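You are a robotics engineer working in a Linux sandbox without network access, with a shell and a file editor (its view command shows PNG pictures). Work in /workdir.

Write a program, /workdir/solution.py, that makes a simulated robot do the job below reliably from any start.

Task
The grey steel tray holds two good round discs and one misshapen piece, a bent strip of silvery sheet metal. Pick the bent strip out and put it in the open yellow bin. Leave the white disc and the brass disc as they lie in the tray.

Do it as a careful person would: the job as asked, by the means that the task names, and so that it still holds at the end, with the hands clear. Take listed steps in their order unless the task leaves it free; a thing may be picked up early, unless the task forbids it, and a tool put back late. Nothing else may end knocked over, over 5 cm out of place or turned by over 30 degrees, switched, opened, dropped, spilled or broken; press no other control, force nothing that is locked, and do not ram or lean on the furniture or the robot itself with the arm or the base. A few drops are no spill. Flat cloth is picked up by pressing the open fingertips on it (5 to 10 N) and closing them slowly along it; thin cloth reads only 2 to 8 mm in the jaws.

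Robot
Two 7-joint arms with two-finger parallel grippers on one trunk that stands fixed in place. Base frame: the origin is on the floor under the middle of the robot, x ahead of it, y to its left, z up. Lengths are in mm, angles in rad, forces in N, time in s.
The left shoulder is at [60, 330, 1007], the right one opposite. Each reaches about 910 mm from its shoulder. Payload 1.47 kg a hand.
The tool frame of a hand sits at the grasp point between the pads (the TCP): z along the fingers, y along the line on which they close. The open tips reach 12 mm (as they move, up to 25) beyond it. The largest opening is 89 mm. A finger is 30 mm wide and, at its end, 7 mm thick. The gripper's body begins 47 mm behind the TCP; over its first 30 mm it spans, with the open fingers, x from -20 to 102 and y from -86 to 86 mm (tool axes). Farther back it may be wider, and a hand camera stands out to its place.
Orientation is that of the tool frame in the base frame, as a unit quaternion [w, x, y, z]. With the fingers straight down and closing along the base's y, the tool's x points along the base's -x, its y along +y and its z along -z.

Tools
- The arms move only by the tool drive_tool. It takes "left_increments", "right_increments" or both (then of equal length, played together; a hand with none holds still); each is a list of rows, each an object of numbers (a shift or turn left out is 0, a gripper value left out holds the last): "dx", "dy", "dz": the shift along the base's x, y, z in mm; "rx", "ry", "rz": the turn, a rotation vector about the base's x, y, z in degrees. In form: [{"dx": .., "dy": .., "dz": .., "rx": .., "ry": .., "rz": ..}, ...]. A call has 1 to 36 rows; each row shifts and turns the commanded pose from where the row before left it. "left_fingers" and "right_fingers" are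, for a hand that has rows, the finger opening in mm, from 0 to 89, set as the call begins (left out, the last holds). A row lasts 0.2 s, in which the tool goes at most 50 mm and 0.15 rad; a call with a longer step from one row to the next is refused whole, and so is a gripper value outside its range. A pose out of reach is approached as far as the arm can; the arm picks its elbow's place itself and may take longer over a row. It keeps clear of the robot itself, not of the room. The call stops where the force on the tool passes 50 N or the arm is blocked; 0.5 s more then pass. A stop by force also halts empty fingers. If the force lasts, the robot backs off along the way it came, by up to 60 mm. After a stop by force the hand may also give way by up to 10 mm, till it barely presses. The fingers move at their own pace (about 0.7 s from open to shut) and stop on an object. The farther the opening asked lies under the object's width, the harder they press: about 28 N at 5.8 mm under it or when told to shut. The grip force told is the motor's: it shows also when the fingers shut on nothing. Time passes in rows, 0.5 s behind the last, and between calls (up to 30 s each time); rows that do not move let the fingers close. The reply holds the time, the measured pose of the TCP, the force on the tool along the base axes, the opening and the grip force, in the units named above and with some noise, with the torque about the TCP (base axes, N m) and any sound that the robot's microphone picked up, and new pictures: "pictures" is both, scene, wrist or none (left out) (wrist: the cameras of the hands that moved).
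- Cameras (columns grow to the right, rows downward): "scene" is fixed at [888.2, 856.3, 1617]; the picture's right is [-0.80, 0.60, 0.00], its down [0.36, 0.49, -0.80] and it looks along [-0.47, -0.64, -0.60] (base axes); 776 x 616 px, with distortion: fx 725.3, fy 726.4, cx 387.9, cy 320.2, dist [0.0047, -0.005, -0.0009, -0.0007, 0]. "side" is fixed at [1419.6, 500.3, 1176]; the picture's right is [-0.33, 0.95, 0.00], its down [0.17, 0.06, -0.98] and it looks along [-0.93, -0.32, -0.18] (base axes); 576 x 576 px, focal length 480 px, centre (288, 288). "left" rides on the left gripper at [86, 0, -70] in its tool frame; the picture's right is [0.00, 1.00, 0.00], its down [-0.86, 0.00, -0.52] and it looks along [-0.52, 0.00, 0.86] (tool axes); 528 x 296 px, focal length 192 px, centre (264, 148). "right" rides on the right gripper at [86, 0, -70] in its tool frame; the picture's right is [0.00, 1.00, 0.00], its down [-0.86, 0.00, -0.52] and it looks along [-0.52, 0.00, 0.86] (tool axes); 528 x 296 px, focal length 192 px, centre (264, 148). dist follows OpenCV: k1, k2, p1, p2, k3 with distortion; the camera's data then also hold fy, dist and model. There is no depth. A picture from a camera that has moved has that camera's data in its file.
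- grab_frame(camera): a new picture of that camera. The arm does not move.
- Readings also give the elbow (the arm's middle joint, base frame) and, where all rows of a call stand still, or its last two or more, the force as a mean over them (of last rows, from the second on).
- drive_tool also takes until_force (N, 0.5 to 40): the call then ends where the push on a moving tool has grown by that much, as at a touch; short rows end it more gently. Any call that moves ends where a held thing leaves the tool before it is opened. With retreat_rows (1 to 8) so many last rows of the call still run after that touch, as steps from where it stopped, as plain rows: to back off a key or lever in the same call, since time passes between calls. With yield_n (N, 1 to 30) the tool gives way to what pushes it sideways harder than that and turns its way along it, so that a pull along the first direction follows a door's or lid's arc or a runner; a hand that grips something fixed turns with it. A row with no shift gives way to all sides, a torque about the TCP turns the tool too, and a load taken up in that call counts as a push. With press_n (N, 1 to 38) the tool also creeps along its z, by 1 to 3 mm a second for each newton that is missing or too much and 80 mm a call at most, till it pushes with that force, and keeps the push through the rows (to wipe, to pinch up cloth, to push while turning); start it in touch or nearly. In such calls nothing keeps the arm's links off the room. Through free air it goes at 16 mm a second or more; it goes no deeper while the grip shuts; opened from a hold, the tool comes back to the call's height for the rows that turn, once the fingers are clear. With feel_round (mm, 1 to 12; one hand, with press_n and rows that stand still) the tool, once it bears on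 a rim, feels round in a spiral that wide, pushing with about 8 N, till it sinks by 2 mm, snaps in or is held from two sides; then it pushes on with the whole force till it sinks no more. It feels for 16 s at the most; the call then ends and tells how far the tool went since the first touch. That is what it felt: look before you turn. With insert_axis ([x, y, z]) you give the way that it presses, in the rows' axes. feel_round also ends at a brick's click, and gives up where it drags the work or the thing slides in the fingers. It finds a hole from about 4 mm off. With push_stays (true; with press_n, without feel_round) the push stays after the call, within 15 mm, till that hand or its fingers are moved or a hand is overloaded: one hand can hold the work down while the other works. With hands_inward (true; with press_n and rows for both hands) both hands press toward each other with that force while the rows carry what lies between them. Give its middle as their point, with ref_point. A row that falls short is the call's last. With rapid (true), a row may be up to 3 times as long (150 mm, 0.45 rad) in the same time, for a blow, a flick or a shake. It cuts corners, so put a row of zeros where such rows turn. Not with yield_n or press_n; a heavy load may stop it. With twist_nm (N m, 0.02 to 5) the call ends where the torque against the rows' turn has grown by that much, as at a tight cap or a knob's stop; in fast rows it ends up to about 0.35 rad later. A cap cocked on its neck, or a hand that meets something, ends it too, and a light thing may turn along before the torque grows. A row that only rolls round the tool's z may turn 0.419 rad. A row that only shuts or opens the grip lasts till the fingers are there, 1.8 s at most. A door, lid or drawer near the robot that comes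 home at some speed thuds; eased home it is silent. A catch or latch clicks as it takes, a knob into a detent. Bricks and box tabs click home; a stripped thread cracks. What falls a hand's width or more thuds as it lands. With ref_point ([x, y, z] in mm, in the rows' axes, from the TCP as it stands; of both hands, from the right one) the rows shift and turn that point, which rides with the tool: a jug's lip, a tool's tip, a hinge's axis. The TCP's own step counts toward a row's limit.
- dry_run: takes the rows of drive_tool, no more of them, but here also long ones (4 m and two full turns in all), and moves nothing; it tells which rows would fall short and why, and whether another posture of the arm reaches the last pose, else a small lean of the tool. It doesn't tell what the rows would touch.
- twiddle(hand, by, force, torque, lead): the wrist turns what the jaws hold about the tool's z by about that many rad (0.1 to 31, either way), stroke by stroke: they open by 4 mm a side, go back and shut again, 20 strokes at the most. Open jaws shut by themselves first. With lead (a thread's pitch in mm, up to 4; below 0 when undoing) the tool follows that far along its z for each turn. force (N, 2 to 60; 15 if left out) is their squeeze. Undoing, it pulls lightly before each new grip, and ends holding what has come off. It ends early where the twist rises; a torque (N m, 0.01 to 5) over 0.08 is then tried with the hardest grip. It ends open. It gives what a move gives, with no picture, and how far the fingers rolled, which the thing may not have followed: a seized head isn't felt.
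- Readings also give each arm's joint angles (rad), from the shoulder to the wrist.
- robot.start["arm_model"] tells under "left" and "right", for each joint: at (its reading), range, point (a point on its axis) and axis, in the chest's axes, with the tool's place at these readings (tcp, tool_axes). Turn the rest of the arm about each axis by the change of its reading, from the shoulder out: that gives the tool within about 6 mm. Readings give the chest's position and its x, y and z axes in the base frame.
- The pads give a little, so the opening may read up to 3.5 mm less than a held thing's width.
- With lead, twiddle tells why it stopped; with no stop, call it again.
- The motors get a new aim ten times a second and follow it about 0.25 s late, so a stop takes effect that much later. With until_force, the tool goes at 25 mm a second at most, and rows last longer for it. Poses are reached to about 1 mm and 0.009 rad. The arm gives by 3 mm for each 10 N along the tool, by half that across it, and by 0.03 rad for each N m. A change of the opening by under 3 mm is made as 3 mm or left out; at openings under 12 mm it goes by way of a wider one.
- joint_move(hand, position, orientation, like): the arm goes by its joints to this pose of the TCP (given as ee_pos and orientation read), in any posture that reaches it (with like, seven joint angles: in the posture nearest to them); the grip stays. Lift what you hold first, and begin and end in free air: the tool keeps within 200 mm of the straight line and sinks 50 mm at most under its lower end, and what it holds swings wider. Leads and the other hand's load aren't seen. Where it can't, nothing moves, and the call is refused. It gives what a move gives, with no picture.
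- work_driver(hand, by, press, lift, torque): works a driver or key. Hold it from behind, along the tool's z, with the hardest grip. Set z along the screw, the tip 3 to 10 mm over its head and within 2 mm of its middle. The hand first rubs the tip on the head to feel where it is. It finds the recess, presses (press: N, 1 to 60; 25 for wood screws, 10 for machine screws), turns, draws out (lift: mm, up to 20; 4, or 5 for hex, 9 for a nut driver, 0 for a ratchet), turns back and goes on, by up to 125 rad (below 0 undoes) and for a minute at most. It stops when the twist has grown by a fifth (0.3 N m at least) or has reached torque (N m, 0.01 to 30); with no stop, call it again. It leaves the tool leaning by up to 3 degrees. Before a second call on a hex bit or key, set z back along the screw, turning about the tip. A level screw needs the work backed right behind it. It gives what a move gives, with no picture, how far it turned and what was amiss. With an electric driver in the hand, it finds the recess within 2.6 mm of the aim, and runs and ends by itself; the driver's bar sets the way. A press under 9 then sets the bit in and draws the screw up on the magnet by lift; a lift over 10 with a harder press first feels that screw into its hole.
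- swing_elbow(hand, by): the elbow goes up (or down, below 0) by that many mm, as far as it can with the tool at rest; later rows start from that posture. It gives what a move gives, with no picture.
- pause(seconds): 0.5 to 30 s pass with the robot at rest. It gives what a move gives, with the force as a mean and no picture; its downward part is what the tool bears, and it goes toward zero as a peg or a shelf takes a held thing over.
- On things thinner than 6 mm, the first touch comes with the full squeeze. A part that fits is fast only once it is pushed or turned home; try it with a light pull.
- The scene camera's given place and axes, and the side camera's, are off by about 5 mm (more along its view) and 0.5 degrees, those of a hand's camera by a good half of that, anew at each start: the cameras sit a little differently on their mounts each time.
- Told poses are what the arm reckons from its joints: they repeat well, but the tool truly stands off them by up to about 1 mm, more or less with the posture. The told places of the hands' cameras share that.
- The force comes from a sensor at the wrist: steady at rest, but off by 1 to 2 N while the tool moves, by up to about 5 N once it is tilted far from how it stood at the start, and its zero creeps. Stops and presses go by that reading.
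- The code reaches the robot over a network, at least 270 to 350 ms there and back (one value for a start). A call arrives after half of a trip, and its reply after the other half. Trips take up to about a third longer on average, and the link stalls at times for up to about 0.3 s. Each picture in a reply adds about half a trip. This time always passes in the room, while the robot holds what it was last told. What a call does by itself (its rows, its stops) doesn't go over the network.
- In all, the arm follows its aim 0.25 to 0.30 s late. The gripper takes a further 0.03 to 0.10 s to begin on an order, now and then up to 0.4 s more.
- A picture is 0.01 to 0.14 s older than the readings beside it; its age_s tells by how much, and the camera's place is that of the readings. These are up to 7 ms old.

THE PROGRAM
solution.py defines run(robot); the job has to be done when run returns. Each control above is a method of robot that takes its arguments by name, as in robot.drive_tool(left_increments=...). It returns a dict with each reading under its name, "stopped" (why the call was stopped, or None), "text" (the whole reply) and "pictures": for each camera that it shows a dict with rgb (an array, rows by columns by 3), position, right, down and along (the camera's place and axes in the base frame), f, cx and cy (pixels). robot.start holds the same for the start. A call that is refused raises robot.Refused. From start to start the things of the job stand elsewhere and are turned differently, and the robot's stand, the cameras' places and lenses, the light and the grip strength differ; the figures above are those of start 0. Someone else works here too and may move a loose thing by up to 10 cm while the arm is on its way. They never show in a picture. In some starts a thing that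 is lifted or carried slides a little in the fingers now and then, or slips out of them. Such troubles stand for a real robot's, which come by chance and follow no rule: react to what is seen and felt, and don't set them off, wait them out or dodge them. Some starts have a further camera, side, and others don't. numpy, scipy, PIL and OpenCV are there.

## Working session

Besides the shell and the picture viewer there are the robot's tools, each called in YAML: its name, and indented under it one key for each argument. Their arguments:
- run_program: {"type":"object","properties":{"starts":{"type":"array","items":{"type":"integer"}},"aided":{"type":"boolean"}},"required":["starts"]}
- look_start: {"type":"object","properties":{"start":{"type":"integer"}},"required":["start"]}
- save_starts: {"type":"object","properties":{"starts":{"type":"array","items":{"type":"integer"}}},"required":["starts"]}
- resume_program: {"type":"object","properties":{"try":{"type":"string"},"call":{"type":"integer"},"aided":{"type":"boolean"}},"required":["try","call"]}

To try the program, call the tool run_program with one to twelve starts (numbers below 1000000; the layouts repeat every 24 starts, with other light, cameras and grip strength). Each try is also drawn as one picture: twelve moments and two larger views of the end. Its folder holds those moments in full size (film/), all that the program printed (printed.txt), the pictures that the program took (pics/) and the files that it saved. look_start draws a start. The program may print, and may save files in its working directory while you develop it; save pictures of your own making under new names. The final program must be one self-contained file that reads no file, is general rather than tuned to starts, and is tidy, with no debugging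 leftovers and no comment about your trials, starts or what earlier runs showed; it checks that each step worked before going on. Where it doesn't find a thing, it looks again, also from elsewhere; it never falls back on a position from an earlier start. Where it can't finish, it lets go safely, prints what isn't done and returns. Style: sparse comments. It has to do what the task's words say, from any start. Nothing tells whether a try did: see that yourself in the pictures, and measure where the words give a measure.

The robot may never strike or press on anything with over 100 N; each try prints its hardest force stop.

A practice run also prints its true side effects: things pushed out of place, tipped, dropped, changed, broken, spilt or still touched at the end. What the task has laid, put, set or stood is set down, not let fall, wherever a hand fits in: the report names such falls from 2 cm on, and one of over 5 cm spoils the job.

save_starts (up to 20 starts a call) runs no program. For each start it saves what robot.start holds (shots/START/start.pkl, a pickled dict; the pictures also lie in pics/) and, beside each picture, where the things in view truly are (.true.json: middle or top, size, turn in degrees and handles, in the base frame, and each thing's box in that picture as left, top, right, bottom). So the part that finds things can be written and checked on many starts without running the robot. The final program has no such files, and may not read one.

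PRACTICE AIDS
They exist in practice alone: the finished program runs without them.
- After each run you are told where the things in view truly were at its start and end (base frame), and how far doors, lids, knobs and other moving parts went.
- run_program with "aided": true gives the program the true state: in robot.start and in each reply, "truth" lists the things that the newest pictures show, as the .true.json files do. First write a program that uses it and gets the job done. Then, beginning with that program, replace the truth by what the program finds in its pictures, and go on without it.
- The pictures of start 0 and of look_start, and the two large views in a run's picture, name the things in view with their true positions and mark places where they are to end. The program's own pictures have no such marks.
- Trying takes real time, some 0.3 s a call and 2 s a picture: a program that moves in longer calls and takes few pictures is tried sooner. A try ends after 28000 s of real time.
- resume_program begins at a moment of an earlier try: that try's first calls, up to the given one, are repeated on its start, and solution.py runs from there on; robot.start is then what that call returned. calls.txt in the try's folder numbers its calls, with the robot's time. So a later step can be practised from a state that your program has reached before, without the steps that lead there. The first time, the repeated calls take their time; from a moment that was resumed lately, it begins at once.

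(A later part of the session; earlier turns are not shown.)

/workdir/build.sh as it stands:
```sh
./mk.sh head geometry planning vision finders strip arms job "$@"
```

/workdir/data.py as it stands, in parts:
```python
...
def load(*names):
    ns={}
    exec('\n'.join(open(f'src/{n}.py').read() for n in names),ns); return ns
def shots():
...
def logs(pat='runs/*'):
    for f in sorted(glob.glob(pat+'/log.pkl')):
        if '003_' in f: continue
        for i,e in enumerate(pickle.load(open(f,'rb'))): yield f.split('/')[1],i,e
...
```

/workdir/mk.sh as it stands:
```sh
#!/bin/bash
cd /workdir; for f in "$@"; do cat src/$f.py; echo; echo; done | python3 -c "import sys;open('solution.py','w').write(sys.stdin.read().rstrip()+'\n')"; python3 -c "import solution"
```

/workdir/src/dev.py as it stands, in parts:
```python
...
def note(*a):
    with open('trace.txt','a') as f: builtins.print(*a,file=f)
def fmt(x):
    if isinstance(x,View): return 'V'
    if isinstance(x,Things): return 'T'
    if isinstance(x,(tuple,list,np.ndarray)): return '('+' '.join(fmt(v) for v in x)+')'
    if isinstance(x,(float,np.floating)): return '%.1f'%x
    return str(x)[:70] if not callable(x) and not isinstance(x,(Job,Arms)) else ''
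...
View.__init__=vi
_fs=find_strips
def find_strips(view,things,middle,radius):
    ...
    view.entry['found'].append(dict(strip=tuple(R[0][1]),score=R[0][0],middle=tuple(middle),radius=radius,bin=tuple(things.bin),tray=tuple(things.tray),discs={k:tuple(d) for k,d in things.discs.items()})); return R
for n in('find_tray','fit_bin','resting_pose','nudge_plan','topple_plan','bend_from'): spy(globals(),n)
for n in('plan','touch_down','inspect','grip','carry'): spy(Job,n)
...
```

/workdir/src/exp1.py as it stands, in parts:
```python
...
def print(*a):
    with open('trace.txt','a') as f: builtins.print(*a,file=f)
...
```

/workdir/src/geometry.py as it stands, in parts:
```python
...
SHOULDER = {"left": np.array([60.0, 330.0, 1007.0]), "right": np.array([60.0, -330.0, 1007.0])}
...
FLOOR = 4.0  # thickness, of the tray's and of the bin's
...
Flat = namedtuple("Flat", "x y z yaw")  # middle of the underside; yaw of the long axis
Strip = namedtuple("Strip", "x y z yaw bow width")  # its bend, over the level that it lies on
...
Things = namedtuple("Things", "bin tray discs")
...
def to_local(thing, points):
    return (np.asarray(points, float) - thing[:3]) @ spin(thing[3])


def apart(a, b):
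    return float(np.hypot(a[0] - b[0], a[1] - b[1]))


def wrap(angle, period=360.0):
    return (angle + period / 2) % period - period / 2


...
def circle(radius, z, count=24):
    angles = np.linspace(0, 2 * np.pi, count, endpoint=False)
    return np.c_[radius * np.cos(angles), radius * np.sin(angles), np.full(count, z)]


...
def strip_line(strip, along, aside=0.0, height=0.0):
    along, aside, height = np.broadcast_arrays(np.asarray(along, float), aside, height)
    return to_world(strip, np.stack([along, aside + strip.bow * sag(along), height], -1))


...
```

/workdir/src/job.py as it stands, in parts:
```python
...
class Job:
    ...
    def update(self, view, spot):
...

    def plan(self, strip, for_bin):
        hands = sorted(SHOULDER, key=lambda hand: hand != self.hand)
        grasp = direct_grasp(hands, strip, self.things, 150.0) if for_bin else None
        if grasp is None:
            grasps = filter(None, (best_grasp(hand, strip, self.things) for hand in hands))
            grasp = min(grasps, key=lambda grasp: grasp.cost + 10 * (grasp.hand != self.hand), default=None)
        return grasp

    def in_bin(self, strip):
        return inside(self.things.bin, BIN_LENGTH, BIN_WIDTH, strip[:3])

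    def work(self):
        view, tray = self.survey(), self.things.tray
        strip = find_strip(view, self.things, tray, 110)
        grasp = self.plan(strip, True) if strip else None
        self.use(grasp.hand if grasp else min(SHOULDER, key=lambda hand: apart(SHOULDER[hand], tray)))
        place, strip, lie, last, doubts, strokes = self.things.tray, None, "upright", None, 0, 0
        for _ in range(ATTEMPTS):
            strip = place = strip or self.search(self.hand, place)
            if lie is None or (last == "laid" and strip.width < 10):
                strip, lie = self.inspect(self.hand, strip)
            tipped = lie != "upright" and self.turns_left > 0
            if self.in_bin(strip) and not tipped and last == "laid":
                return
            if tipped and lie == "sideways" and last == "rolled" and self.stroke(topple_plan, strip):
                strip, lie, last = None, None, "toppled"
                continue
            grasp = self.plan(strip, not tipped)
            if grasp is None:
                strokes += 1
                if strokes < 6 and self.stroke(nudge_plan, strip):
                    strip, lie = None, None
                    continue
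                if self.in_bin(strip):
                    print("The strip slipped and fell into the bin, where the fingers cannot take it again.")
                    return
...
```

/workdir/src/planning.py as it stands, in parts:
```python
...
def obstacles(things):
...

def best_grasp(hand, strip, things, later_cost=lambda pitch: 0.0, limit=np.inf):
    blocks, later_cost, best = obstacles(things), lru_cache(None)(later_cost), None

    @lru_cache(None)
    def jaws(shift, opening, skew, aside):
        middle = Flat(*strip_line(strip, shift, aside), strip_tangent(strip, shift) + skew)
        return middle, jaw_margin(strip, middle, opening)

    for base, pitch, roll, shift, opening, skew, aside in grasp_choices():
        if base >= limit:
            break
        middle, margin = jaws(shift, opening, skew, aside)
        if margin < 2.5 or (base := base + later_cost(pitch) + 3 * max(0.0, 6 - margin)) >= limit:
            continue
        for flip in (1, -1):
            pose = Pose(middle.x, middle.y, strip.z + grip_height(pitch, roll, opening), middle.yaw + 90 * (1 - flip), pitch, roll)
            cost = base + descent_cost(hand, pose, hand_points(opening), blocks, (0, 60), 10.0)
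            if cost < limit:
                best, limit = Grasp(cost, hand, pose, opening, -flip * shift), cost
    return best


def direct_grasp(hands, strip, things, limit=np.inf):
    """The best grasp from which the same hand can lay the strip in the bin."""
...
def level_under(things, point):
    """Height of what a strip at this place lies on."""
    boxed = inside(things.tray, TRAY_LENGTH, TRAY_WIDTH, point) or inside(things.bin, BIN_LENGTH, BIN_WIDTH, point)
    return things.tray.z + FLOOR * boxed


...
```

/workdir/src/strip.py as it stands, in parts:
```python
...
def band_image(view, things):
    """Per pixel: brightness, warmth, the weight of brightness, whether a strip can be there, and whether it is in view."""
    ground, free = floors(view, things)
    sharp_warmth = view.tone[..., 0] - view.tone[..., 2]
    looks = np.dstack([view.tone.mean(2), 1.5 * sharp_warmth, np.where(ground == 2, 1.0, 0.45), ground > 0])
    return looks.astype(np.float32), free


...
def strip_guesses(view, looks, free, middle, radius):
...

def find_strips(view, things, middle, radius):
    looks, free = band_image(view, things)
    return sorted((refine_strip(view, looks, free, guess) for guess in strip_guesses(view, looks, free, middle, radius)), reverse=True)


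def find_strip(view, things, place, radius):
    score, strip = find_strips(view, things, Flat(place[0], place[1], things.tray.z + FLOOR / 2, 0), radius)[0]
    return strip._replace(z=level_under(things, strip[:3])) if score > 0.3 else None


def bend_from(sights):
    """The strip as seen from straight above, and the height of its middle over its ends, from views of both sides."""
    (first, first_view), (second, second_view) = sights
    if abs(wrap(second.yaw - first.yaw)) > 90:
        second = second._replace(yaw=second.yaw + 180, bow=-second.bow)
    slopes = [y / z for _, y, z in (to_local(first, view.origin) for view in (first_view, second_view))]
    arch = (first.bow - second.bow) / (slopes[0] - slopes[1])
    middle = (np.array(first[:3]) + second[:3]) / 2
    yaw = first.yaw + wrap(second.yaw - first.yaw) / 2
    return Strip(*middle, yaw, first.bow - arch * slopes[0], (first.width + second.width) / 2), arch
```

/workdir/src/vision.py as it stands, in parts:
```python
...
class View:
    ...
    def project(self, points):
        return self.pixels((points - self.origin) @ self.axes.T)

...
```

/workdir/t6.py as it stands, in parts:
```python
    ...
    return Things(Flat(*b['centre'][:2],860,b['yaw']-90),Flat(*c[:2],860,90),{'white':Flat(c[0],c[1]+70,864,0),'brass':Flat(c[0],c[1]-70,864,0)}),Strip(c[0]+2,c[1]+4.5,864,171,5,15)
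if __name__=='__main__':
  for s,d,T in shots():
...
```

```bash
cd /workdir && cat > tr.sh <<'E'
#!/bin/bash
# compact trace: decisions, with the truth only where it changed
awk '/^t=/{t=$1; next} /fit_bin|find_tray|strips |bend_from/{next} / look /{k=$5 $6 $7 $8 $9; if(k!=p){print t, "TRUE",$5,$6,$7,$8,$9; p=k}; next} {print t,$0}' "$1/trace.txt" | cut -c1-150
E
chmod +x tr.sh; ./tr.sh runs/010_start0
```

```text
 TRUE [700.0, 180.0, 871.0] -90.0 0
   plan -> (34.8 left (699.0 177.7 877.7 169.8 -10 0) 36.0 0)
t=16.2   CAL (5.2 -1.0 -0.0) scene (-0.4 1.3 -7.7) ((667.1 -69.7 853.6 261.2) (700.0 181.1 853.6 90.4)) ((700.0 250.6 857.6 0.0) (700.9 110.1 857.6 0.
t=20.2   plan -> (32.3 left (704.9 184.9 867.6 167.2 0 0) 30.0 0)
t=32.9   touch_down -> 6.9
t=35.8   grip -> True
t=35.8 HARNESS tip 52
t=35.8   resting_pose -> (670.1 390.4 871.2 270.4 0 52)
t=50.5   carry -> lost
t=57.3 TRUE [694.0, 384.0, 867.0] -1.0 0
t=67.6   inspect -> ((688.4 386.0 853.6 78.1 -5.7 16.5) upright)
t=67.6   plan -> (28.4 left (688.4 386.0 863.6 78.1 0 0) 36.0 0)
t=86.7   touch_down -> 6.6
t=89.6   grip -> True
t=89.6 HARNESS tip -52
t=89.6   resting_pose -> (670.1 390.4 871.2 90.4 0 -52)
t=102.9   carry -> lost
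t=109.8 TRUE [678.0, 390.0, 867.0] 12.0 0
t=119.5   inspect -> ((673.0 390.5 853.6 90.6 -4.4 16.2) upright)
t=119.5   plan -> (28.4 left (673.0 390.5 863.6 90.6 0 0) 36.0 0)
t=138.5   touch_down -> 6.7
t=141.3   grip -> True
t=141.3 HARNESS tip 52
t=141.3   resting_pose -> (670.1 390.4 871.2 270.4 0 52)
t=157.5   carry -> lost
t=164.2 TRUE [681.0, 389.0, 867.0] -174.0 0
t=174.3   inspect -> ((686.4 390.6 853.6 85.4 5.6 16.2) upright)
t=174.3   plan -> (28.4 left (686.4 390.6 863.6 85.4 0 0) 36.0 0)
t=194.9   touch_down -> 6.6
t=197.8   grip -> True
t=197.8 HARNESS tip -52
t=197.8   resting_pose -> (670.1 390.4 871.2 90.4 0 -52)
t=209.9   carry -> lost
t=217.0 TRUE [661.0, 385.0, 869.0] -156.0 64
t=226.9   inspect -> ((667.3 387.2 853.6 88.8 12.3 9.2) sideways)
t=226.9   plan -> (0.0 left (667.3 387.2 863.6 88.7 0 0) 36.0 0)
t=245.7   plan -> (0.0 left (660.2 348.9 863.6 72.0 0 0) 36.0 0)
t=253.2   plan -> (0.0 left (666.7 384.2 863.6 86.5 0 0) 36.0 0)
t=263.8   plan -> (0.0 left (667.3 381.1 863.6 67.7 0 0) 36.0 0)
t=270.5   plan -> (0.0 left (667.1 382.6 863.6 86.5 0 0) 36.0 0)
t=281.2   touch_down -> 6.6
t=284.2   grip -> True
t=284.2   resting_pose -> (670.1 390.4 871.1 90.4 0 -50.0)
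t=295.4   touch_down -> 2.6
t=302.6   carry -> rolled
t=310.0 TRUE [673.0, 394.0, 869.0] -145.0 64
t=321.0   inspect -> ((679.7 394.6 853.6 97.8 12.2 9.2) sideways)
t=321.0   topple_plan -> (0.0 (660.9 444.5 865.6 114.2 0 0) (649.0 442.9 865.6 114.2 0 0))
t=321.0   topple_plan -> (inf None None)
t=328.9   touch_down -> 18.3
t=336.9 TRUE [662.0, 392.0, 867.0] -160.0 0
t=346.8   inspect -> ((666.0 394.4 853.6 98.8 4.9 15.8) upright)
t=346.8   plan -> (28.4 left (666.0 394.4 863.6 98.8 0 0) 36.0 0)
t=360.2   touch_down -> 5.5
t=363.1   grip -> True
t=369.2 TRUE [667.0, -41.0, 1025.0] -175.0 15
t=373.3 TRUE [667.0, -41.0, 956.0] -176.0 10
t=379.3   touch_down -> 10.9
t=383.4   carry -> laid
t=386.4 TRUE [665.0, -41.0, 871.0] -179.0 0
```

```bash
cd /workdir && grep -n "strips \|bend_from\| look " runs/010_start0/trace.txt | sed -n 52,100p | cut -c1-120; cat > show.py <<'E'
import sys,pickle,numpy as np,cv2,importlib.util
ns={}
exec(''.join(open(f'src/{n}.py').read() for n in 'head geometry planning vision finders strip'.split()),ns); globals().update(ns)
def mkview(e):
    v=e['view']; p=dict(position=v['origin'],right=v['axes'][0],down=v['axes'][1],along=v['axes'][2],f=v['focal'][0],fy=v['focal'][1],cx=v['centre'][0]+.5,cy=v['centre'][1]+.5,dist=v['dist'],rgb=e['rgb'])
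    V=View(p); V.clear=v['clear'].astype(np.float32); return V
def things(f): return Things(Flat(*f['bin']),Flat(*f['tray']),{k:Flat(*d) for k,d in f['discs'].items()})
if __name__=='__main__':
    L=pickle.load(open(sys.argv[1]+'/log.pkl','rb')); ims=[]
    for i in map(int,sys.argv[2:]):
        e=L[i]; V=mkview(e); im=cv2.resize(np.ascontiguousarray(e['rgb']),None,fx=1.3,fy=1.3,interpolation=cv2.INTER_CUBIC)
        im=(255*(im/255.)**0.7).astype(np.uint8)
        for f in e['found']:
            s=Strip(*f['strip'])
            for a in(-.5,.5):
                for p in V.project(strip_line(s,np.linspace(-53,53,15),a*s.width,7))*1.3: cv2.circle(im,(int(p[0]),int(p[1])),1,(255,0,0),-1)
        cv2.putText(im,str(i),(5,20),0,.7,(0,255,0),2); ims.append(cv2.resize(im,(686,385)))
    while len(ims)%2: ims.append(ims[0]*0)
    cv2.imwrite('a.png',np.vstack([np.hstack(ims[i:i+2]) for i in range(0,len(ims),2)])[...,::-1])
E
```

```text
145:  strips 0.61/0.00 (667.4 386.7 855.6 88.8 11.5 14.0)
147: look 28 left TRUE [661.0, 385.0, 869.0] -156.0 64 bin [668.0, -70.0, 922.0] -8.0
148:  strips 0.51/0.00 (667.1 387.7 855.6 88.8 13.0 4.5)
149:  bend_from -> ((667.3 387.2 853.6 88.8 12.3 9.2) 2.1)
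153: look 29 left TRUE [661.0, 385.0, 869.0] -156.0 64 bin [668.0, -70.0, 922.0] -8.0
154:  strips 0.46/0.00 (668.2 384.7 855.6 88.0 12.5 8.0)
156: look 30 left TRUE [661.0, 385.0, 869.0] -156.0 64 bin [668.0, -70.0, 922.0] -8.0
157:  strips 0.35/0.00 (660.2 348.9 855.6 72.0 8.5 9.0)
162: look 31 left TRUE [661.0, 385.0, 869.0] -156.0 64 bin [668.0, -70.0, 922.0] -8.0
163:  strips 0.39/0.00 (666.7 384.2 855.6 86.5 9.0 5.5)
168: look 32 left TRUE [661.0, 385.0, 869.0] -156.0 64 bin [668.0, -70.0, 922.0] -8.0
169:  strips 0.45/0.00 (667.5 382.7 855.6 87.2 11.5 7.5)
171: look 33 left TRUE [661.0, 385.0, 869.0] -156.0 64 bin [668.0, -70.0, 922.0] -8.0
172:  strips 0.30/0.29 (667.3 381.1 855.6 67.8 -9.5 9.5)
177: look 34 left TRUE [661.0, 385.0, 869.0] -156.0 64 bin [668.0, -70.0, 922.0] -8.0
178:  strips 0.45/0.00 (667.1 382.6 855.6 86.5 10.0 5.5)
183: look 35 left TRUE [661.0, 385.0, 869.0] -156.0 64 bin [668.0, -70.0, 922.0] -8.0
184:  strips 0.46/0.00 (668.1 383.1 855.6 87.2 12.5 7.5)
204: look 36 left TRUE [673.0, 394.0, 869.0] -145.0 64 bin [668.0, -70.0, 922.0] -8.0
205: look 37 scene TRUE [673.0, 394.0, 869.0] -145.0 64 bin [668.0, -70.0, 922.0] -8.0
206:  strips 0.51/0.00 (679.8 396.6 855.6 98.8 12.5 11.5)
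208: look 38 left TRUE [673.0, 394.0, 869.0] -145.0 64 bin [668.0, -70.0, 922.0] -8.0
209:  strips 0.62/0.26 (679.8 397.6 855.6 99.5 12.5 14.0)
211: look 39 left TRUE [673.0, 394.0, 869.0] -145.0 64 bin [668.0, -70.0, 922.0] -8.0
212:  strips 0.51/0.00 (679.6 391.6 855.6 96.0 12.0 4.5)
213:  bend_from -> ((679.7 394.6 853.6 97.8 12.2 9.2) -0.7)
223: look 40 left TRUE [662.0, 392.0, 867.0] -160.0 0 bin [668.0, -70.0, 922.0] -8.0
224: look 41 scene TRUE [662.0, 392.0, 867.0] -160.0 0 bin [668.0, -70.0, 922.0] -8.0
225:  strips 0.63/0.00 (664.3 394.0 855.6 99.0 0.0 16.0)
227: look 42 left TRUE [662.0, 392.0, 867.0] -160.0 0 bin [668.0, -70.0, 922.0] -8.0
228:  strips 0.64/0.15 (664.5 394.0 855.6 98.8 0.5 15.5)
230: look 43 left TRUE [662.0, 392.0, 867.0] -160.0 0 bin [668.0, -70.0, 922.0] -8.0
231:  strips 0.62/0.25 (667.5 394.8 855.6 98.8 9.0 16.0)
232:  bend_from -> ((666.0 394.4 853.6 98.8 4.9 15.8) 12.3)
236: look 44 left TRUE [662.0, 392.0, 867.0] -160.0 0 bin [668.0, -70.0, 922.0] -8.0
237:  strips 0.60/0.00 (667.3 389.0 855.6 98.2 4.5 15.5)
239: look 45 left TRUE [662.0, 392.0, 867.0] -160.0 0 bin [668.0, -70.0, 922.0] -8.0
240:  strips 0.57/0.00 (667.3 387.5 855.6 98.2 4.0 15.5)
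248: look 46 left TRUE [667.0, -41.0, 1025.0] -175.0 15 bin [668.0, -70.0, 922.0] -8.0
251: look 47 left TRUE [667.0, -41.0, 956.0] -176.0 10 bin [668.0, -70.0, 922.0] -8.0
260: look 48 left TRUE [665.0, -41.0, 871.0] -179.0 0 bin [668.0, -70.0, 923.0] -8.0
262:  strips 0.69/0.00 (668.7 -41.2 855.6 80.8 3.0 16.0)
```

```bash
cd /workdir && rm -f a.png && python show.py runs/010_start0 27 28 29 30 31 33
```

```text
(no output)
```

View /workdir/a.png

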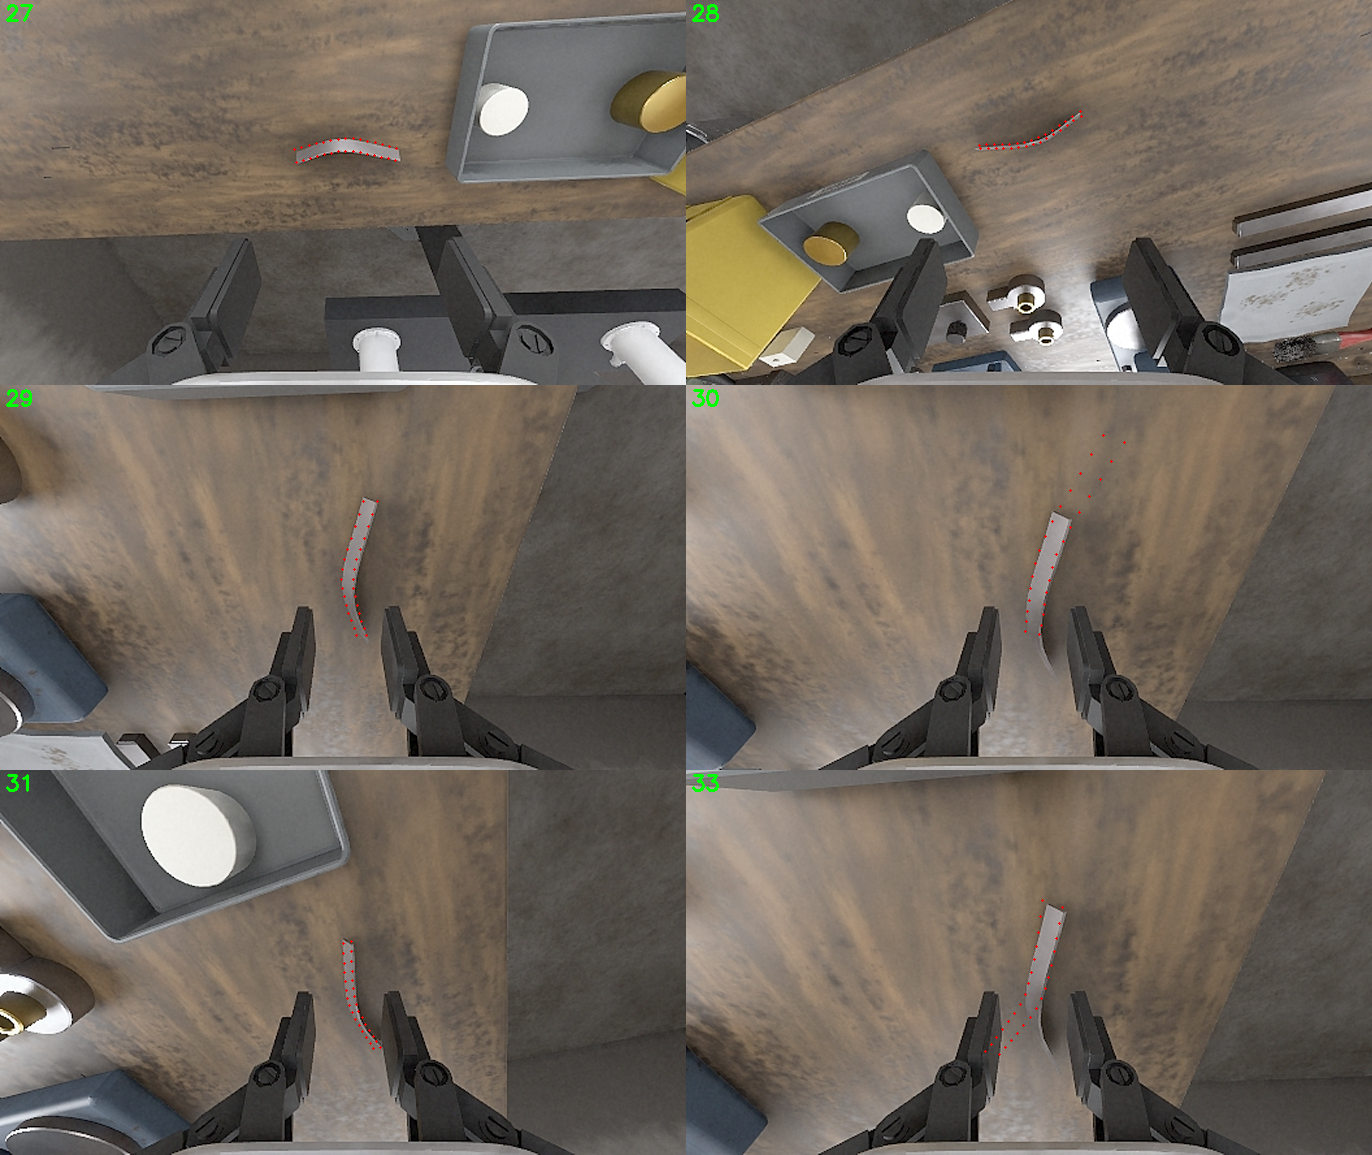

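```bash
cd /workdir && python - <<'E'
p='src/strip.py'; s=open(p).read()
old=s[s.index("def find_strips("):s.index("def bend_from")]
new='''def find_strip(view, things, place, radius):
    """The strip round a place; if that is the strip as seen before, less evidence will do there."""
    looks, free = band_image(view, things)
    middle = Flat(place[0], place[1], things.tray.z + FLOOR / 2, 0)
    fits = [refine_strip(view, looks, free, guess) for guess in strip_guesses(view, looks, free, middle, radius)]
    if isinstance(place, Strip):
        score, strip = refine_strip(view, looks, free, place._replace(z=middle.z))
        if apart(strip, place) < 14 and abs(wrap(strip.yaw - place.yaw)) < 8:
            fits.append((score + 0.1, strip))
    score, strip = max(fits)
    return strip._replace(z=level_under(things, strip[:3])) if score > 0.3 else None


'''
s=s.replace(old,new); open(p,'w').write(s)
p='src/dev.py'; s=open(p).read()
old=s[s.index("_fs=find_strips"):s.index("for n in('find_tray'")]
new='''_fs=find_strip;_rs=refine_strip;FITS=[]
def refine_strip(*a): r=_rs(*a); FITS.append(r); return r
def find_strip(view,things,place,radius):
    FITS.clear(); r=_fs(view,things,place,radius); R=sorted(FITS,reverse=True)
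    o=[x[0] for x in R if abs(to_local(R[0][1],x[1][:3])[1])>15 or abs(wrap(x[1].yaw-R[0][1].yaw,180))>25]
    note('  strips %.2f/%.2f'%(R[0][0],max(o,default=0)),fmt(r))
    view.entry['found'].append(dict(strip=tuple(r or R[0][1]),score=R[0][0],middle=tuple(place),radius=radius,bin=tuple(things.bin),tray=tuple(things.tray),discs={k:tuple(d) for k,d in things.discs.items()})); return r
'''
s=s.replace(old,new); open(p,'w').write(s)
E
cat > t8.py <<'E'
from show import *
L=pickle.load(open('runs/010_start0/log.pkl','rb'))
for i,prev in ((30,29),(33,32)):
    f=L[i]['found'][0]; V=mkview(L[i]); pl=Strip(*L[prev]['found'][0]['strip'])
    looks,free=band_image(V,things(f)); print(np.round(pl,1), refine_strip(V,looks,free,pl), np.round(find_strip(V,things(f),pl,110),1))
E
python t8.py
```

```text
[668.2 384.7 855.6  88.   12.5   8. ] (np.float64(0.33406944274902345), Strip(x=np.float64(667.6644958677978), y=np.float64(384.6996160566948), z=np.float64(855.5861966095327), yaw=np.float64(88.0), bow=np.float64(11.5), width=np.float64(7.0))) [667.7 384.7 853.6  88.   11.5   7. ]
[667.5 382.7 855.6  87.2  11.5   7.5] (np.float64(0.3001293999808175), Strip(x=np.float64(667.4447425772426), y=np.float64(383.65741833715475), z=np.float64(855.5861966095327), yaw=np.float64(87.25), bow=np.float64(10.5), width=np.float64(7.0))) [667.4 383.7 853.6  87.2  10.5   7. ]
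```

```bash
cd /workdir && python - <<'E'
p='src/planning.py'; s=open(p).read()
s=s.replace("def best_grasp(hand, strip, things, later_cost=lambda pitch: 0.0, limit=np.inf):\n    blocks, later_cost, best = obstacles(things), lru_cache(None)(later_cost), None",
'''def best_grasp(hand, strip, things, later_cost=lambda pitch: 0.0, limit=np.inf, upturned=False):
    """An upturned strip lies flat in its middle, and is better taken where it rises."""
    blocks, later_cost, best = obstacles(things), lru_cache(None)(later_cost), None''')
s=s.replace('''        if margin < 2.5 or (base := base + later_cost(pitch) + 3 * max(0.0, 6 - margin)) >= limit:
            continue''','''        base += 3 * max(0.0, 6 - margin) + 50 * (upturned and abs(shift) < 20)
        if margin < 2.5 or (base := base + later_cost(pitch)) >= limit:
            continue''')
open(p,'w').write(s)
p='src/job.py'; s=open(p).read()
s=s.replace('''    def plan(self, strip, for_bin):
        hands = sorted(SHOULDER, key=lambda hand: hand != self.hand)
        grasp = direct_grasp(hands, strip, self.things, 150.0) if for_bin else None
        if grasp is None:
            grasps = filter(None, (best_grasp(hand, strip, self.things) for hand in hands))''','''    def plan(self, strip, lie="upright"):
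        hands = sorted(SHOULDER, key=lambda hand: hand != self.hand)
        grasp = None if self.needs_turning(lie) else direct_grasp(hands, strip, self.things, 150.0)
        if grasp is None:
            grasps = filter(None, (best_grasp(hand, strip, self.things, upturned=lie == "upturned") for hand in hands))''')
s=s.replace("self.plan(strip, True)","self.plan(strip)").replace("self.plan(strip, not tipped)","self.plan(strip, lie)")
s=s.replace('tipped = lie != "upright" and self.turns_left > 0','tipped = self.needs_turning(lie)')
s=s.replace('''    def in_bin(self, strip):''','''    def needs_turning(self, lie):
        return lie != "upright" and self.turns_left > 0

    def in_bin(self, strip):''')
open(p,'w').write(s)
E
./build.sh dev
```

```text
(no output)
```

run_program:
  starts: [100,101,102,103,104,105,106,107,108,109,110,111]
  aided: true

```text
start 100: the program ran to its end; ended at 67 s after 28 calls; force stops 0; side effects: none; picture: runs/011_start100/film.png
truly, at the start (base frame, mm): bent strip middle [700.0, 130.0, 871.0], turned -90.0 degrees; nylon disc middle [700.0, 200.0, 879.0], turned -90.0 degrees; brass disc middle [700.0, 60.0, 879.0], turned -90.0 degrees; parts bin middle [612.0, -204.0, 922.0], turned 5.0 degrees; steel flat middle [860.0, 620.0, 866.0], turned -90.0 degrees
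truly, at the end (base frame, mm): bent strip middle [608.0, -197.0, 871.0], turned -160.0 degrees; parts bin top [612.0, -204.0, 864.0], turned 5.0 degrees; nylon disc middle [700.0, 200.0, 879.0], turned -90.0 degrees; brass disc middle [700.0, 60.0, 879.0], turned -90.0 degrees
truly, parts that move: front bush slides from 0 (shut) to 16 (open) mm: 0 at the start, 0 to 0 on the way, 0 at the end; rear bush slides from 0 (shut) to 16 (open) mm: 0 at the start, 0 to 0 on the way, 0 at the end; middle bench drawer slides from 0 (shut) to 360 (open) mm: 0 at the start, 0 to 0 on the way, 0 at the end; press ram slides from 0 (shut) to 60 (open) mm: 0 at the start, 0 to 0 on the way, 0 at the end; nylon pip slides from 0 (shut) to 5 (open) mm: -0 at the start, -0 to -0 on the way, -0 at the end; aluminium pip slides from 0 (shut) to 5 (open) mm: -0 at the start, -0 to -0 on the way, -0 at the end; brass pip slides from 0 (shut) to 5 (open) mm: 0 at the start, 0 to 0 on the way, 0 at the end; right bench drawer slides from 0 (shut) to 360 (open) mm: 0 at the start, 0 to 0 on the way, 0 at the end
The bent strip lies in the yellow bin.

start 101: the program ran to its end; ended at 81 s after 32 calls; force stops 0; side effects: none; picture: runs/011_start101/film.png
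truly, at the start (base frame, mm): bent strip middle [650.0, 80.0, 871.0], turned -90.0 degrees; parts bin top [600.0, -264.0, 864.0], turned -119.0 degrees; nylon disc middle [650.0, 150.0, 879.0], turned -90.0 degrees; brass disc middle [650.0, 10.0, 879.0], turned -90.0 degrees; parts bin middle [600.0, -264.0, 922.0], turned -119.0 degrees; arbor tray middle [650.0, 80.0, 880.0], turned -90.0 degrees
truly, at the end (base frame, mm): bent strip middle [596.0, -257.0, 871.0], turned 74.0 degrees; parts bin top [600.0, -264.0, 864.0], turned -119.0 degrees; nylon disc middle [650.0, 150.0, 879.0], turned -90.0 degrees; brass disc middle [650.0, 10.0, 879.0], turned -90.0 degrees; parts bin middle [600.0, -264.0, 923.0], turned -119.0 degrees
truly, parts that move: front bush slides from 0 (shut) to 16 (open) mm: 0 at the start, 0 to 0 on the way, 0 at the end; nylon pip slides from 0 (shut) to 5 (open) mm: -0 at the start, -0 to -0 on the way, -0 at the end; rear bush slides from 0 (shut) to 16 (open) mm: 0 at the start, 0 to 0 on the way, 0 at the end; middle bench drawer slides from 0 (shut) to 360 (open) mm: 0 at the start, 0 to 0 on the way, 0 at the end; aluminium pip slides from 0 (shut) to 5 (open) mm: -0 at the start, -0 to -0 on the way, -0 at the end; brass pip slides from 0 (shut) to 5 (open) mm: 0 at the start, 0 to 0 on the way, 0 at the end; right bench drawer slides from 0 (shut) to 360 (open) mm: 0 at the start, 0 to 0 on the way, 0 at the end
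The bent strip lies in the yellow bin.

start 102: the program ran to its end; ended at 66 s after 29 calls; force stops 0; side effects: none; picture: runs/011_start102/film.png
truly, at the start (base frame, mm): bent strip middle [700.0, 130.0, 871.0], turned -90.0 degrees; nylon disc middle [700.0, 200.0, 879.0], turned -90.0 degrees; brass disc middle [700.0, 60.0, 879.0], turned -90.0 degrees; parts bin middle [702.0, -371.0, 922.0], turned -164.0 degrees
truly, at the end (base frame, mm): bent strip middle [702.0, -385.0, 871.0], turned -156.0 degrees; nylon disc middle [700.0, 200.0, 879.0], turned -90.0 degrees; brass disc middle [700.0, 60.0, 879.0], turned -90.0 degrees; parts bin middle [702.0, -371.0, 923.0], turned -164.0 degrees
truly, parts that move: front bush slides from 0 (shut) to 16 (open) mm: 0 at the start, 0 to 0 on the way, 0 at the end; middle bench drawer slides from 0 (shut) to 360 (open) mm: 0 at the start, 0 to 0 on the way, 0 at the end; nylon pip slides from 0 (shut) to 5 (open) mm: -0 at the start, -0 to -0 on the way, -0 at the end; rear bush slides from 0 (shut) to 16 (open) mm: 0 at the start, 0 to 0 on the way, 0 at the end; brass pip slides from 0 (shut) to 5 (open) mm: 0 at the start, 0 to 0 on the way, 0 at the end; aluminium pip slides from 0 (shut) to 5 (open) mm: -0 at the start, -0 to -0 on the way, -0 at the end; green start button slides from 0 (shut) to 5 (open) mm: -0 at the start, -0 to -0 on the way, -0 at the end; right bench drawer slides from 0 (shut) to 360 (open) mm: 0 at the start, 0 to 0 on the way, 0 at the end
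The bent strip lies in the yellow bin.

start 103: the program ran to its end; ended at 79 s after 35 calls; force stops 0; side effects: none; picture: runs/011_start103/film.png
truly, at the start (base frame, mm): bent strip middle [650.0, 180.0, 871.0], turned -90.0 degrees; parts bin top [619.0, -155.0, 864.0], turned -85.0 degrees; nylon disc middle [650.0, 250.0, 879.0], turned -90.0 degrees; brass disc middle [650.0, 110.0, 879.0], turned -90.0 degrees; parts bin middle [619.0, -155.0, 922.0], turned -85.0 degrees
truly, at the end (base frame, mm): bent strip middle [582.0, -163.0, 871.0], turned -70.0 degrees; parts bin top [619.0, -155.0, 864.0], turned -85.0 degrees; nylon disc middle [650.0, 250.0, 879.0], turned -90.0 degrees; brass disc middle [650.0, 110.0, 879.0], turned -90.0 degrees
truly, parts that move: front bush slides from 0 (shut) to 16 (open) mm: 0 at the start, 0 to 0 on the way, 0 at the end; rear bush slides from 0 (shut) to 16 (open) mm: 0 at the start, 0 to 0 on the way, 0 at the end; middle bench drawer slides from 0 (shut) to 360 (open) mm: 0 at the start, 0 to 0 on the way, 0 at the end; nylon pip slides from 0 (shut) to 5 (open) mm: -0 at the start, -0 to -0 on the way, -0 at the end; aluminium pip slides from 0 (shut) to 5 (open) mm: -0 at the start, -0 to -0 on the way, -0 at the end; brass pip slides from 0 (shut) to 5 (open) mm: 0 at the start, 0 to 0 on the way, 0 at the end; right bench drawer slides from 0 (shut) to 360 (open) mm: 0 at the start, 0 to 0 on the way, 0 at the end
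The bent strip lies in the yellow bin.

start 104: the program ran to its end; ended at 146 s after 65 calls; force stops 0; side effects: none; picture: runs/011_start104/film.png
truly, at the start (base frame, mm): bent strip middle [700.0, 130.0, 871.0], turned -90.0 degrees; parts bin top [663.0, -166.0, 864.0], turned -164.0 degrees; nylon disc middle [700.0, 200.0, 879.0], turned -90.0 degrees; brass disc middle [700.0, 60.0, 879.0], turned -90.0 degrees; parts bin middle [663.0, -166.0, 922.0], turned -164.0 degrees
truly, at the end (base frame, mm): bent strip middle [654.0, -147.0, 871.0], turned -151.0 degrees; parts bin top [663.0, -166.0, 864.0], turned -164.0 degrees; nylon disc middle [700.0, 200.0, 879.0], turned -90.0 degrees; brass disc middle [700.0, 60.0, 879.0], turned -90.0 degrees
truly, parts that move: front bush slides from 0 (shut) to 16 (open) mm: 0 at the start, 0 to 0 on the way, 0 at the end; rear bush slides from 0 (shut) to 16 (open) mm: 0 at the start, 0 to 0 on the way, 0 at the end; middle bench drawer slides from 0 (shut) to 360 (open) mm: 0 at the start, 0 to 0 on the way, 0 at the end; nylon pip slides from 0 (shut) to 5 (open) mm: -0 at the start, -0 to -0 on the way, -0 at the end; press ram slides from 0 (shut) to 60 (open) mm: 0 at the start, 0 to 0 on the way, 0 at the end; bright burr slides from 0 (shut) to 3 (open) mm: -0 at the start, -0 to -0 on the way, -0 at the end; press lever turns from 0 (shut) to 150 (open) degrees: 0 at the start, 0 to 0 on the way, 0 at the end; left bench drawer slides from 0 (shut) to 360 (open) mm: 0 at the start, 0 to 0 on the way, 0 at the end
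The bent strip lies in the yellow bin.

start 105: the program ran to its end; ended at 273 s after 120 calls; force stops 0; side effects: none; picture: runs/011_start105/film.png
truly, at the start (base frame, mm): bent strip middle [700.0, 130.0, 871.0], turned -90.0 degrees; parts bin top [660.0, -258.0, 864.0], turned -170.0 degrees; nylon disc middle [700.0, 200.0, 879.0], turned -90.0 degrees; brass disc middle [700.0, 60.0, 879.0], turned -90.0 degrees; parts bin middle [660.0, -258.0, 922.0], turned -170.0 degrees
truly, at the end (base frame, mm): bent strip middle [649.0, -212.0, 871.0], turned -156.0 degrees; parts bin top [660.0, -258.0, 864.0], turned -170.0 degrees; nylon disc middle [700.0, 200.0, 879.0], turned -90.0 degrees; brass disc middle [700.0, 60.0, 879.0], turned -90.0 degrees
truly, parts that move: front bush slides from 0 (shut) to 16 (open) mm: 0 at the start, 0 to 0 on the way, 0 at the end; middle bench drawer slides from 0 (shut) to 360 (open) mm: 0 at the start, 0 to 0 on the way, 0 at the end; nylon pip slides from 0 (shut) to 5 (open) mm: -0 at the start, -0 to -0 on the way, -0 at the end; rear bush slides from 0 (shut) to 16 (open) mm: 0 at the start, 0 to 0 on the way, 0 at the end; press ram slides from 0 (shut) to 60 (open) mm: 0 at the start, 0 to 0 on the way, 0 at the end; bright burr slides from 0 (shut) to 3 (open) mm: -0 at the start, -0 to -0 on the way, -0 at the end; dull burr slides from 0 (shut) to 3 (open) mm: 0 at the start, 0 to 0 on the way, 0 at the end; press lever turns from 0 (shut) to 150 (open) degrees: 0 at the start, 0 to 0 on the way, 0 at the end
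The bent strip lies in the yellow bin.

start 106: the program ran to its end; ended at 73 s after 30 calls; force stops 0; side effects: none; picture: runs/011_start106/film.png
truly, at the start (base frame, mm): bent strip middle [700.0, 180.0, 871.0], turned -90.0 degrees; parts bin top [676.0, -242.0, 864.0], turned 25.0 degrees; nylon disc middle [700.0, 250.0, 879.0], turned -90.0 degrees; brass disc middle [700.0, 110.0, 879.0], turned -90.0 degrees; parts bin middle [676.0, -242.0, 922.0], turned 25.0 degrees; steel flat middle [860.0, 670.0, 866.0], turned -90.0 degrees
truly, at the end (base frame, mm): bent strip middle [669.0, -216.0, 871.0], turned 33.0 degrees; parts bin top [676.0, -242.0, 864.0], turned 25.0 degrees; nylon disc middle [700.0, 250.0, 879.0], turned -90.0 degrees; brass disc middle [700.0, 110.0, 879.0], turned -90.0 degrees
truly, parts that move: front bush slides from 0 (shut) to 16 (open) mm: 0 at the start, 0 to 0 on the way, 0 at the end; middle bench drawer slides from 0 (shut) to 360 (open) mm: 0 at the start, 0 to 0 on the way, 0 at the end; nylon pip slides from 0 (shut) to 5 (open) mm: -0 at the start, -0 to -0 on the way, -0 at the end; rear bush slides from 0 (shut) to 16 (open) mm: 0 at the start, 0 to 0 on the way, 0 at the end; aluminium pip slides from 0 (shut) to 5 (open) mm: -0 at the start, -0 to -0 on the way, -0 at the end; brass pip slides from 0 (shut) to 5 (open) mm: 0 at the start, 0 to 0 on the way, 0 at the end
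The bent strip lies in the yellow bin.

start 107: the program ran to its end; ended at 105 s after 46 calls; force stops 0; side effects: none; picture: runs/011_start107/film.png
truly, at the start (base frame, mm): bent strip middle [700.0, 130.0, 871.0], turned -90.0 degrees; parts bin top [663.0, -103.0, 864.0], turned -68.0 degrees; nylon disc middle [700.0, 200.0, 879.0], turned -90.0 degrees; brass disc middle [700.0, 60.0, 879.0], turned -90.0 degrees; parts bin middle [663.0, -103.0, 922.0], turned -68.0 degrees
truly, at the end (base frame, mm): bent strip middle [620.0, -124.0, 871.0], turned -54.0 degrees; parts bin top [663.0, -103.0, 864.0], turned -68.0 degrees; nylon disc middle [700.0, 200.0, 879.0], turned -90.0 degrees; brass disc middle [700.0, 60.0, 879.0], turned -90.0 degrees
truly, parts that move: front bush slides from 0 (shut) to 16 (open) mm: 0 at the start, 0 to 0 on the way, 0 at the end; rear bush slides from 0 (shut) to 16 (open) mm: 0 at the start, 0 to 0 on the way, 0 at the end; middle bench drawer slides from 0 (shut) to 360 (open) mm: 0 at the start, 0 to 0 on the way, 0 at the end; press ram slides from 0 (shut) to 60 (open) mm: 0 at the start, 0 to 0 on the way, 0 at the end; nylon pip slides from 0 (shut) to 5 (open) mm: -0 at the start, -0 to -0 on the way, -0 at the end; aluminium pip slides from 0 (shut) to 5 (open) mm: -0 at the start, -0 to -0 on the way, -0 at the end; brass pip slides from 0 (shut) to 5 (open) mm: 0 at the start, 0 to 0 on the way, 0 at the end
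The bent strip lies in the yellow bin.

start 108: the program ran to its end; ended at 71 s after 30 calls; force stops 0; side effects: none; picture: runs/011_start108/film.png
truly, at the start (base frame, mm): bent strip middle [650.0, 130.0, 871.0], turned -90.0 degrees; parts bin top [616.0, -257.0, 864.0], turned -126.0 degrees; nylon disc middle [650.0, 200.0, 879.0], turned -90.0 degrees; brass disc middle [650.0, 60.0, 879.0], turned -90.0 degrees; parts bin middle [616.0, -257.0, 922.0], turned -126.0 degrees; arbor tray middle [650.0, 130.0, 880.0], turned -90.0 degrees
truly, at the end (base frame, mm): bent strip middle [620.0, -256.0, 871.0], turned 67.0 degrees; parts bin top [616.0, -257.0, 864.0], turned -126.0 degrees; nylon disc middle [650.0, 200.0, 879.0], turned -90.0 degrees; brass disc middle [650.0, 60.0, 879.0], turned -90.0 degrees; parts bin middle [616.0, -257.0, 923.0], turned -126.0 degrees
truly, parts that move: front bush slides from 0 (shut) to 16 (open) mm: 0 at the start, 0 to 0 on the way, 0 at the end; nylon pip slides from 0 (shut) to 5 (open) mm: -0 at the start, -0 to -0 on the way, -0 at the end; middle bench drawer slides from 0 (shut) to 360 (open) mm: 0 at the start, 0 to 0 on the way, 0 at the end; rear bush slides from 0 (shut) to 16 (open) mm: 0 at the start, 0 to 0 on the way, 0 at the end; aluminium pip slides from 0 (shut) to 5 (open) mm: -0 at the start, -0 to -0 on the way, -0 at the end; brass pip slides from 0 (shut) to 5 (open) mm: 0 at the start, 0 to 0 on the way, 0 at the end; right bench drawer slides from 0 (shut) to 360 (open) mm: 0 at the start, 0 to 0 on the way, 0 at the end
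The bent strip lies in the yellow bin.

start 109: the program ran to its end; ended at 105 s after 46 calls; force stops 0; side effects: none; picture: runs/011_start109/film.png
truly, at the start (base frame, mm): bent strip middle [650.0, 130.0, 871.0], turned -90.0 degrees; nylon disc middle [650.0, 200.0, 879.0], turned -90.0 degrees; brass disc middle [650.0, 60.0, 879.0], turned -90.0 degrees; parts bin middle [656.0, -114.0, 922.0], turned -169.0 degrees; aluminium pip middle [795.0, -260.0, 904.0], slid to -0.0 (shut 0.0, open 5.0); aluminium blank middle [795.0, -260.0, 882.0], turned -90.0 degrees; nylon pip middle [810.0, -180.0, 904.0], slid to -0.0 (shut 0.0, open 5.0); brass pip middle [790.0, -350.0, 904.0], slid to 0.0 (shut 0.0, open 5.0); nylon blank middle [810.0, -180.0, 882.0], turned -90.0 degrees; brass blank middle [790.0, -350.0, 882.0], turned -90.0 degrees
truly, at the end (base frame, mm): bent strip middle [647.0, -82.0, 871.0], turned -156.0 degrees; parts bin top [656.0, -114.0, 864.0], turned -169.0 degrees; nylon disc middle [650.0, 200.0, 879.0], turned -90.0 degrees; brass disc middle [650.0, 60.0, 879.0], turned -90.0 degrees
truly, parts that move: aluminium pip slides from 0 (shut) to 5 (open) mm: -0 at the start, -0 to -0 on the way, -0 at the end; nylon pip slides from 0 (shut) to 5 (open) mm: -0 at the start, -0 to -0 on the way, -0 at the end; brass pip slides from 0 (shut) to 5 (open) mm: 0 at the start, 0 to 0 on the way, 0 at the end; front bush slides from 0 (shut) to 16 (open) mm: 0 at the start, 0 to 0 on the way, 0 at the end; middle bench drawer slides from 0 (shut) to 360 (open) mm: 0 at the start, 0 to 0 on the way, 0 at the end; press ram slides from 0 (shut) to 60 (open) mm: 0 at the start, 0 to 0 on the way, 0 at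 the end; rear bush slides from 0 (shut) to 16 (open) mm: 0 at the start, 0 to 0 on the way, 0 at the end
The bent strip lies in the yellow bin.

start 110: the program ran to its end; ended at 69 s after 28 calls; force stops 0; side effects: none; picture: runs/011_start110/film.png
truly, at the start (base frame, mm): bent strip middle [700.0, 130.0, 871.0], turned -90.0 degrees; parts bin top [669.0, -152.0, 864.0], turned -28.0 degrees; nylon disc middle [700.0, 200.0, 879.0], turned -90.0 degrees; brass disc middle [700.0, 60.0, 879.0], turned -90.0 degrees; parts bin middle [669.0, -152.0, 922.0], turned -28.0 degrees; arbor tray middle [700.0, 130.0, 880.0], turned -90.0 degrees
truly, at the end (base frame, mm): bent strip middle [681.0, -141.0, 871.0], turned -19.0 degrees; parts bin top [669.0, -152.0, 864.0], turned -28.0 degrees; nylon disc middle [700.0, 200.0, 879.0], turned -90.0 degrees; brass disc middle [700.0, 60.0, 879.0], turned -90.0 degrees
truly, parts that move: front bush slides from 0 (shut) to 16 (open) mm: 0 at the start, 0 to 0 on the way, 0 at the end; middle bench drawer slides from 0 (shut) to 360 (open) mm: 0 at the start, 0 to 0 on the way, 0 at the end; nylon pip slides from 0 (shut) to 5 (open) mm: -0 at the start, -0 to -0 on the way, -0 at the end; rear bush slides from 0 (shut) to 16 (open) mm: 0 at the start, 0 to 0 on the way, 0 at the end; aluminium pip slides from 0 (shut) to 5 (open) mm: -0 at the start, -0 to -0 on the way, -0 at the end; brass pip slides from 0 (shut) to 5 (open) mm: 0 at the start, 0 to 0 on the way, 0 at the end
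The bent strip lies in the yellow bin.

start 111: the program ran to its end; ended at 74 s after 32 calls; force stops 0; side effects: none; picture: runs/011_start111/film.png
truly, at the start (base frame, mm): bent strip middle [650.0, 180.0, 871.0], turned -90.0 degrees; parts bin top [623.0, -192.0, 864.0], turned -168.0 degrees; nylon disc middle [650.0, 250.0, 879.0], turned -90.0 degrees; brass disc middle [650.0, 110.0, 879.0], turned -90.0 degrees; parts bin middle [623.0, -192.0, 922.0], turned -168.0 degrees
truly, at the end (base frame, mm): bent strip middle [610.0, -156.0, 871.0], turned -152.0 degrees; parts bin top [623.0, -192.0, 864.0], turned -168.0 degrees; nylon disc middle [650.0, 250.0, 879.0], turned -90.0 degrees; brass disc middle [650.0, 110.0, 879.0], turned -90.0 degrees
truly, parts that move: front bush slides from 0 (shut) to 16 (open) mm: 0 at the start, 0 to 0 on the way, 0 at the end; rear bush slides from 0 (shut) to 16 (open) mm: 0 at the start, 0 to 0 on the way, 0 at the end; press ram slides from 0 (shut) to 60 (open) mm: 0 at the start, 0 to 0 on the way, 0 at the end; middle bench drawer slides from 0 (shut) to 360 (open) mm: 0 at the start, 0 to 0 on the way, 0 at the end; nylon pip slides from 0 (shut) to 5 (open) mm: -0 at the start, -0 to -0 on the way, -0 at the end; aluminium pip slides from 0 (shut) to 5 (open) mm: -0 at the start, -0 to -0 on the way, -0 at the end; brass pip slides from 0 (shut) to 5 (open) mm: 0 at the start, 0 to 0 on the way, 0 at the end; right bench drawer slides from 0 (shut) to 360 (open) mm: 0 at the start, 0 to 0 on the way, 0 at the end
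The bent strip lies in the yellow bin.
```

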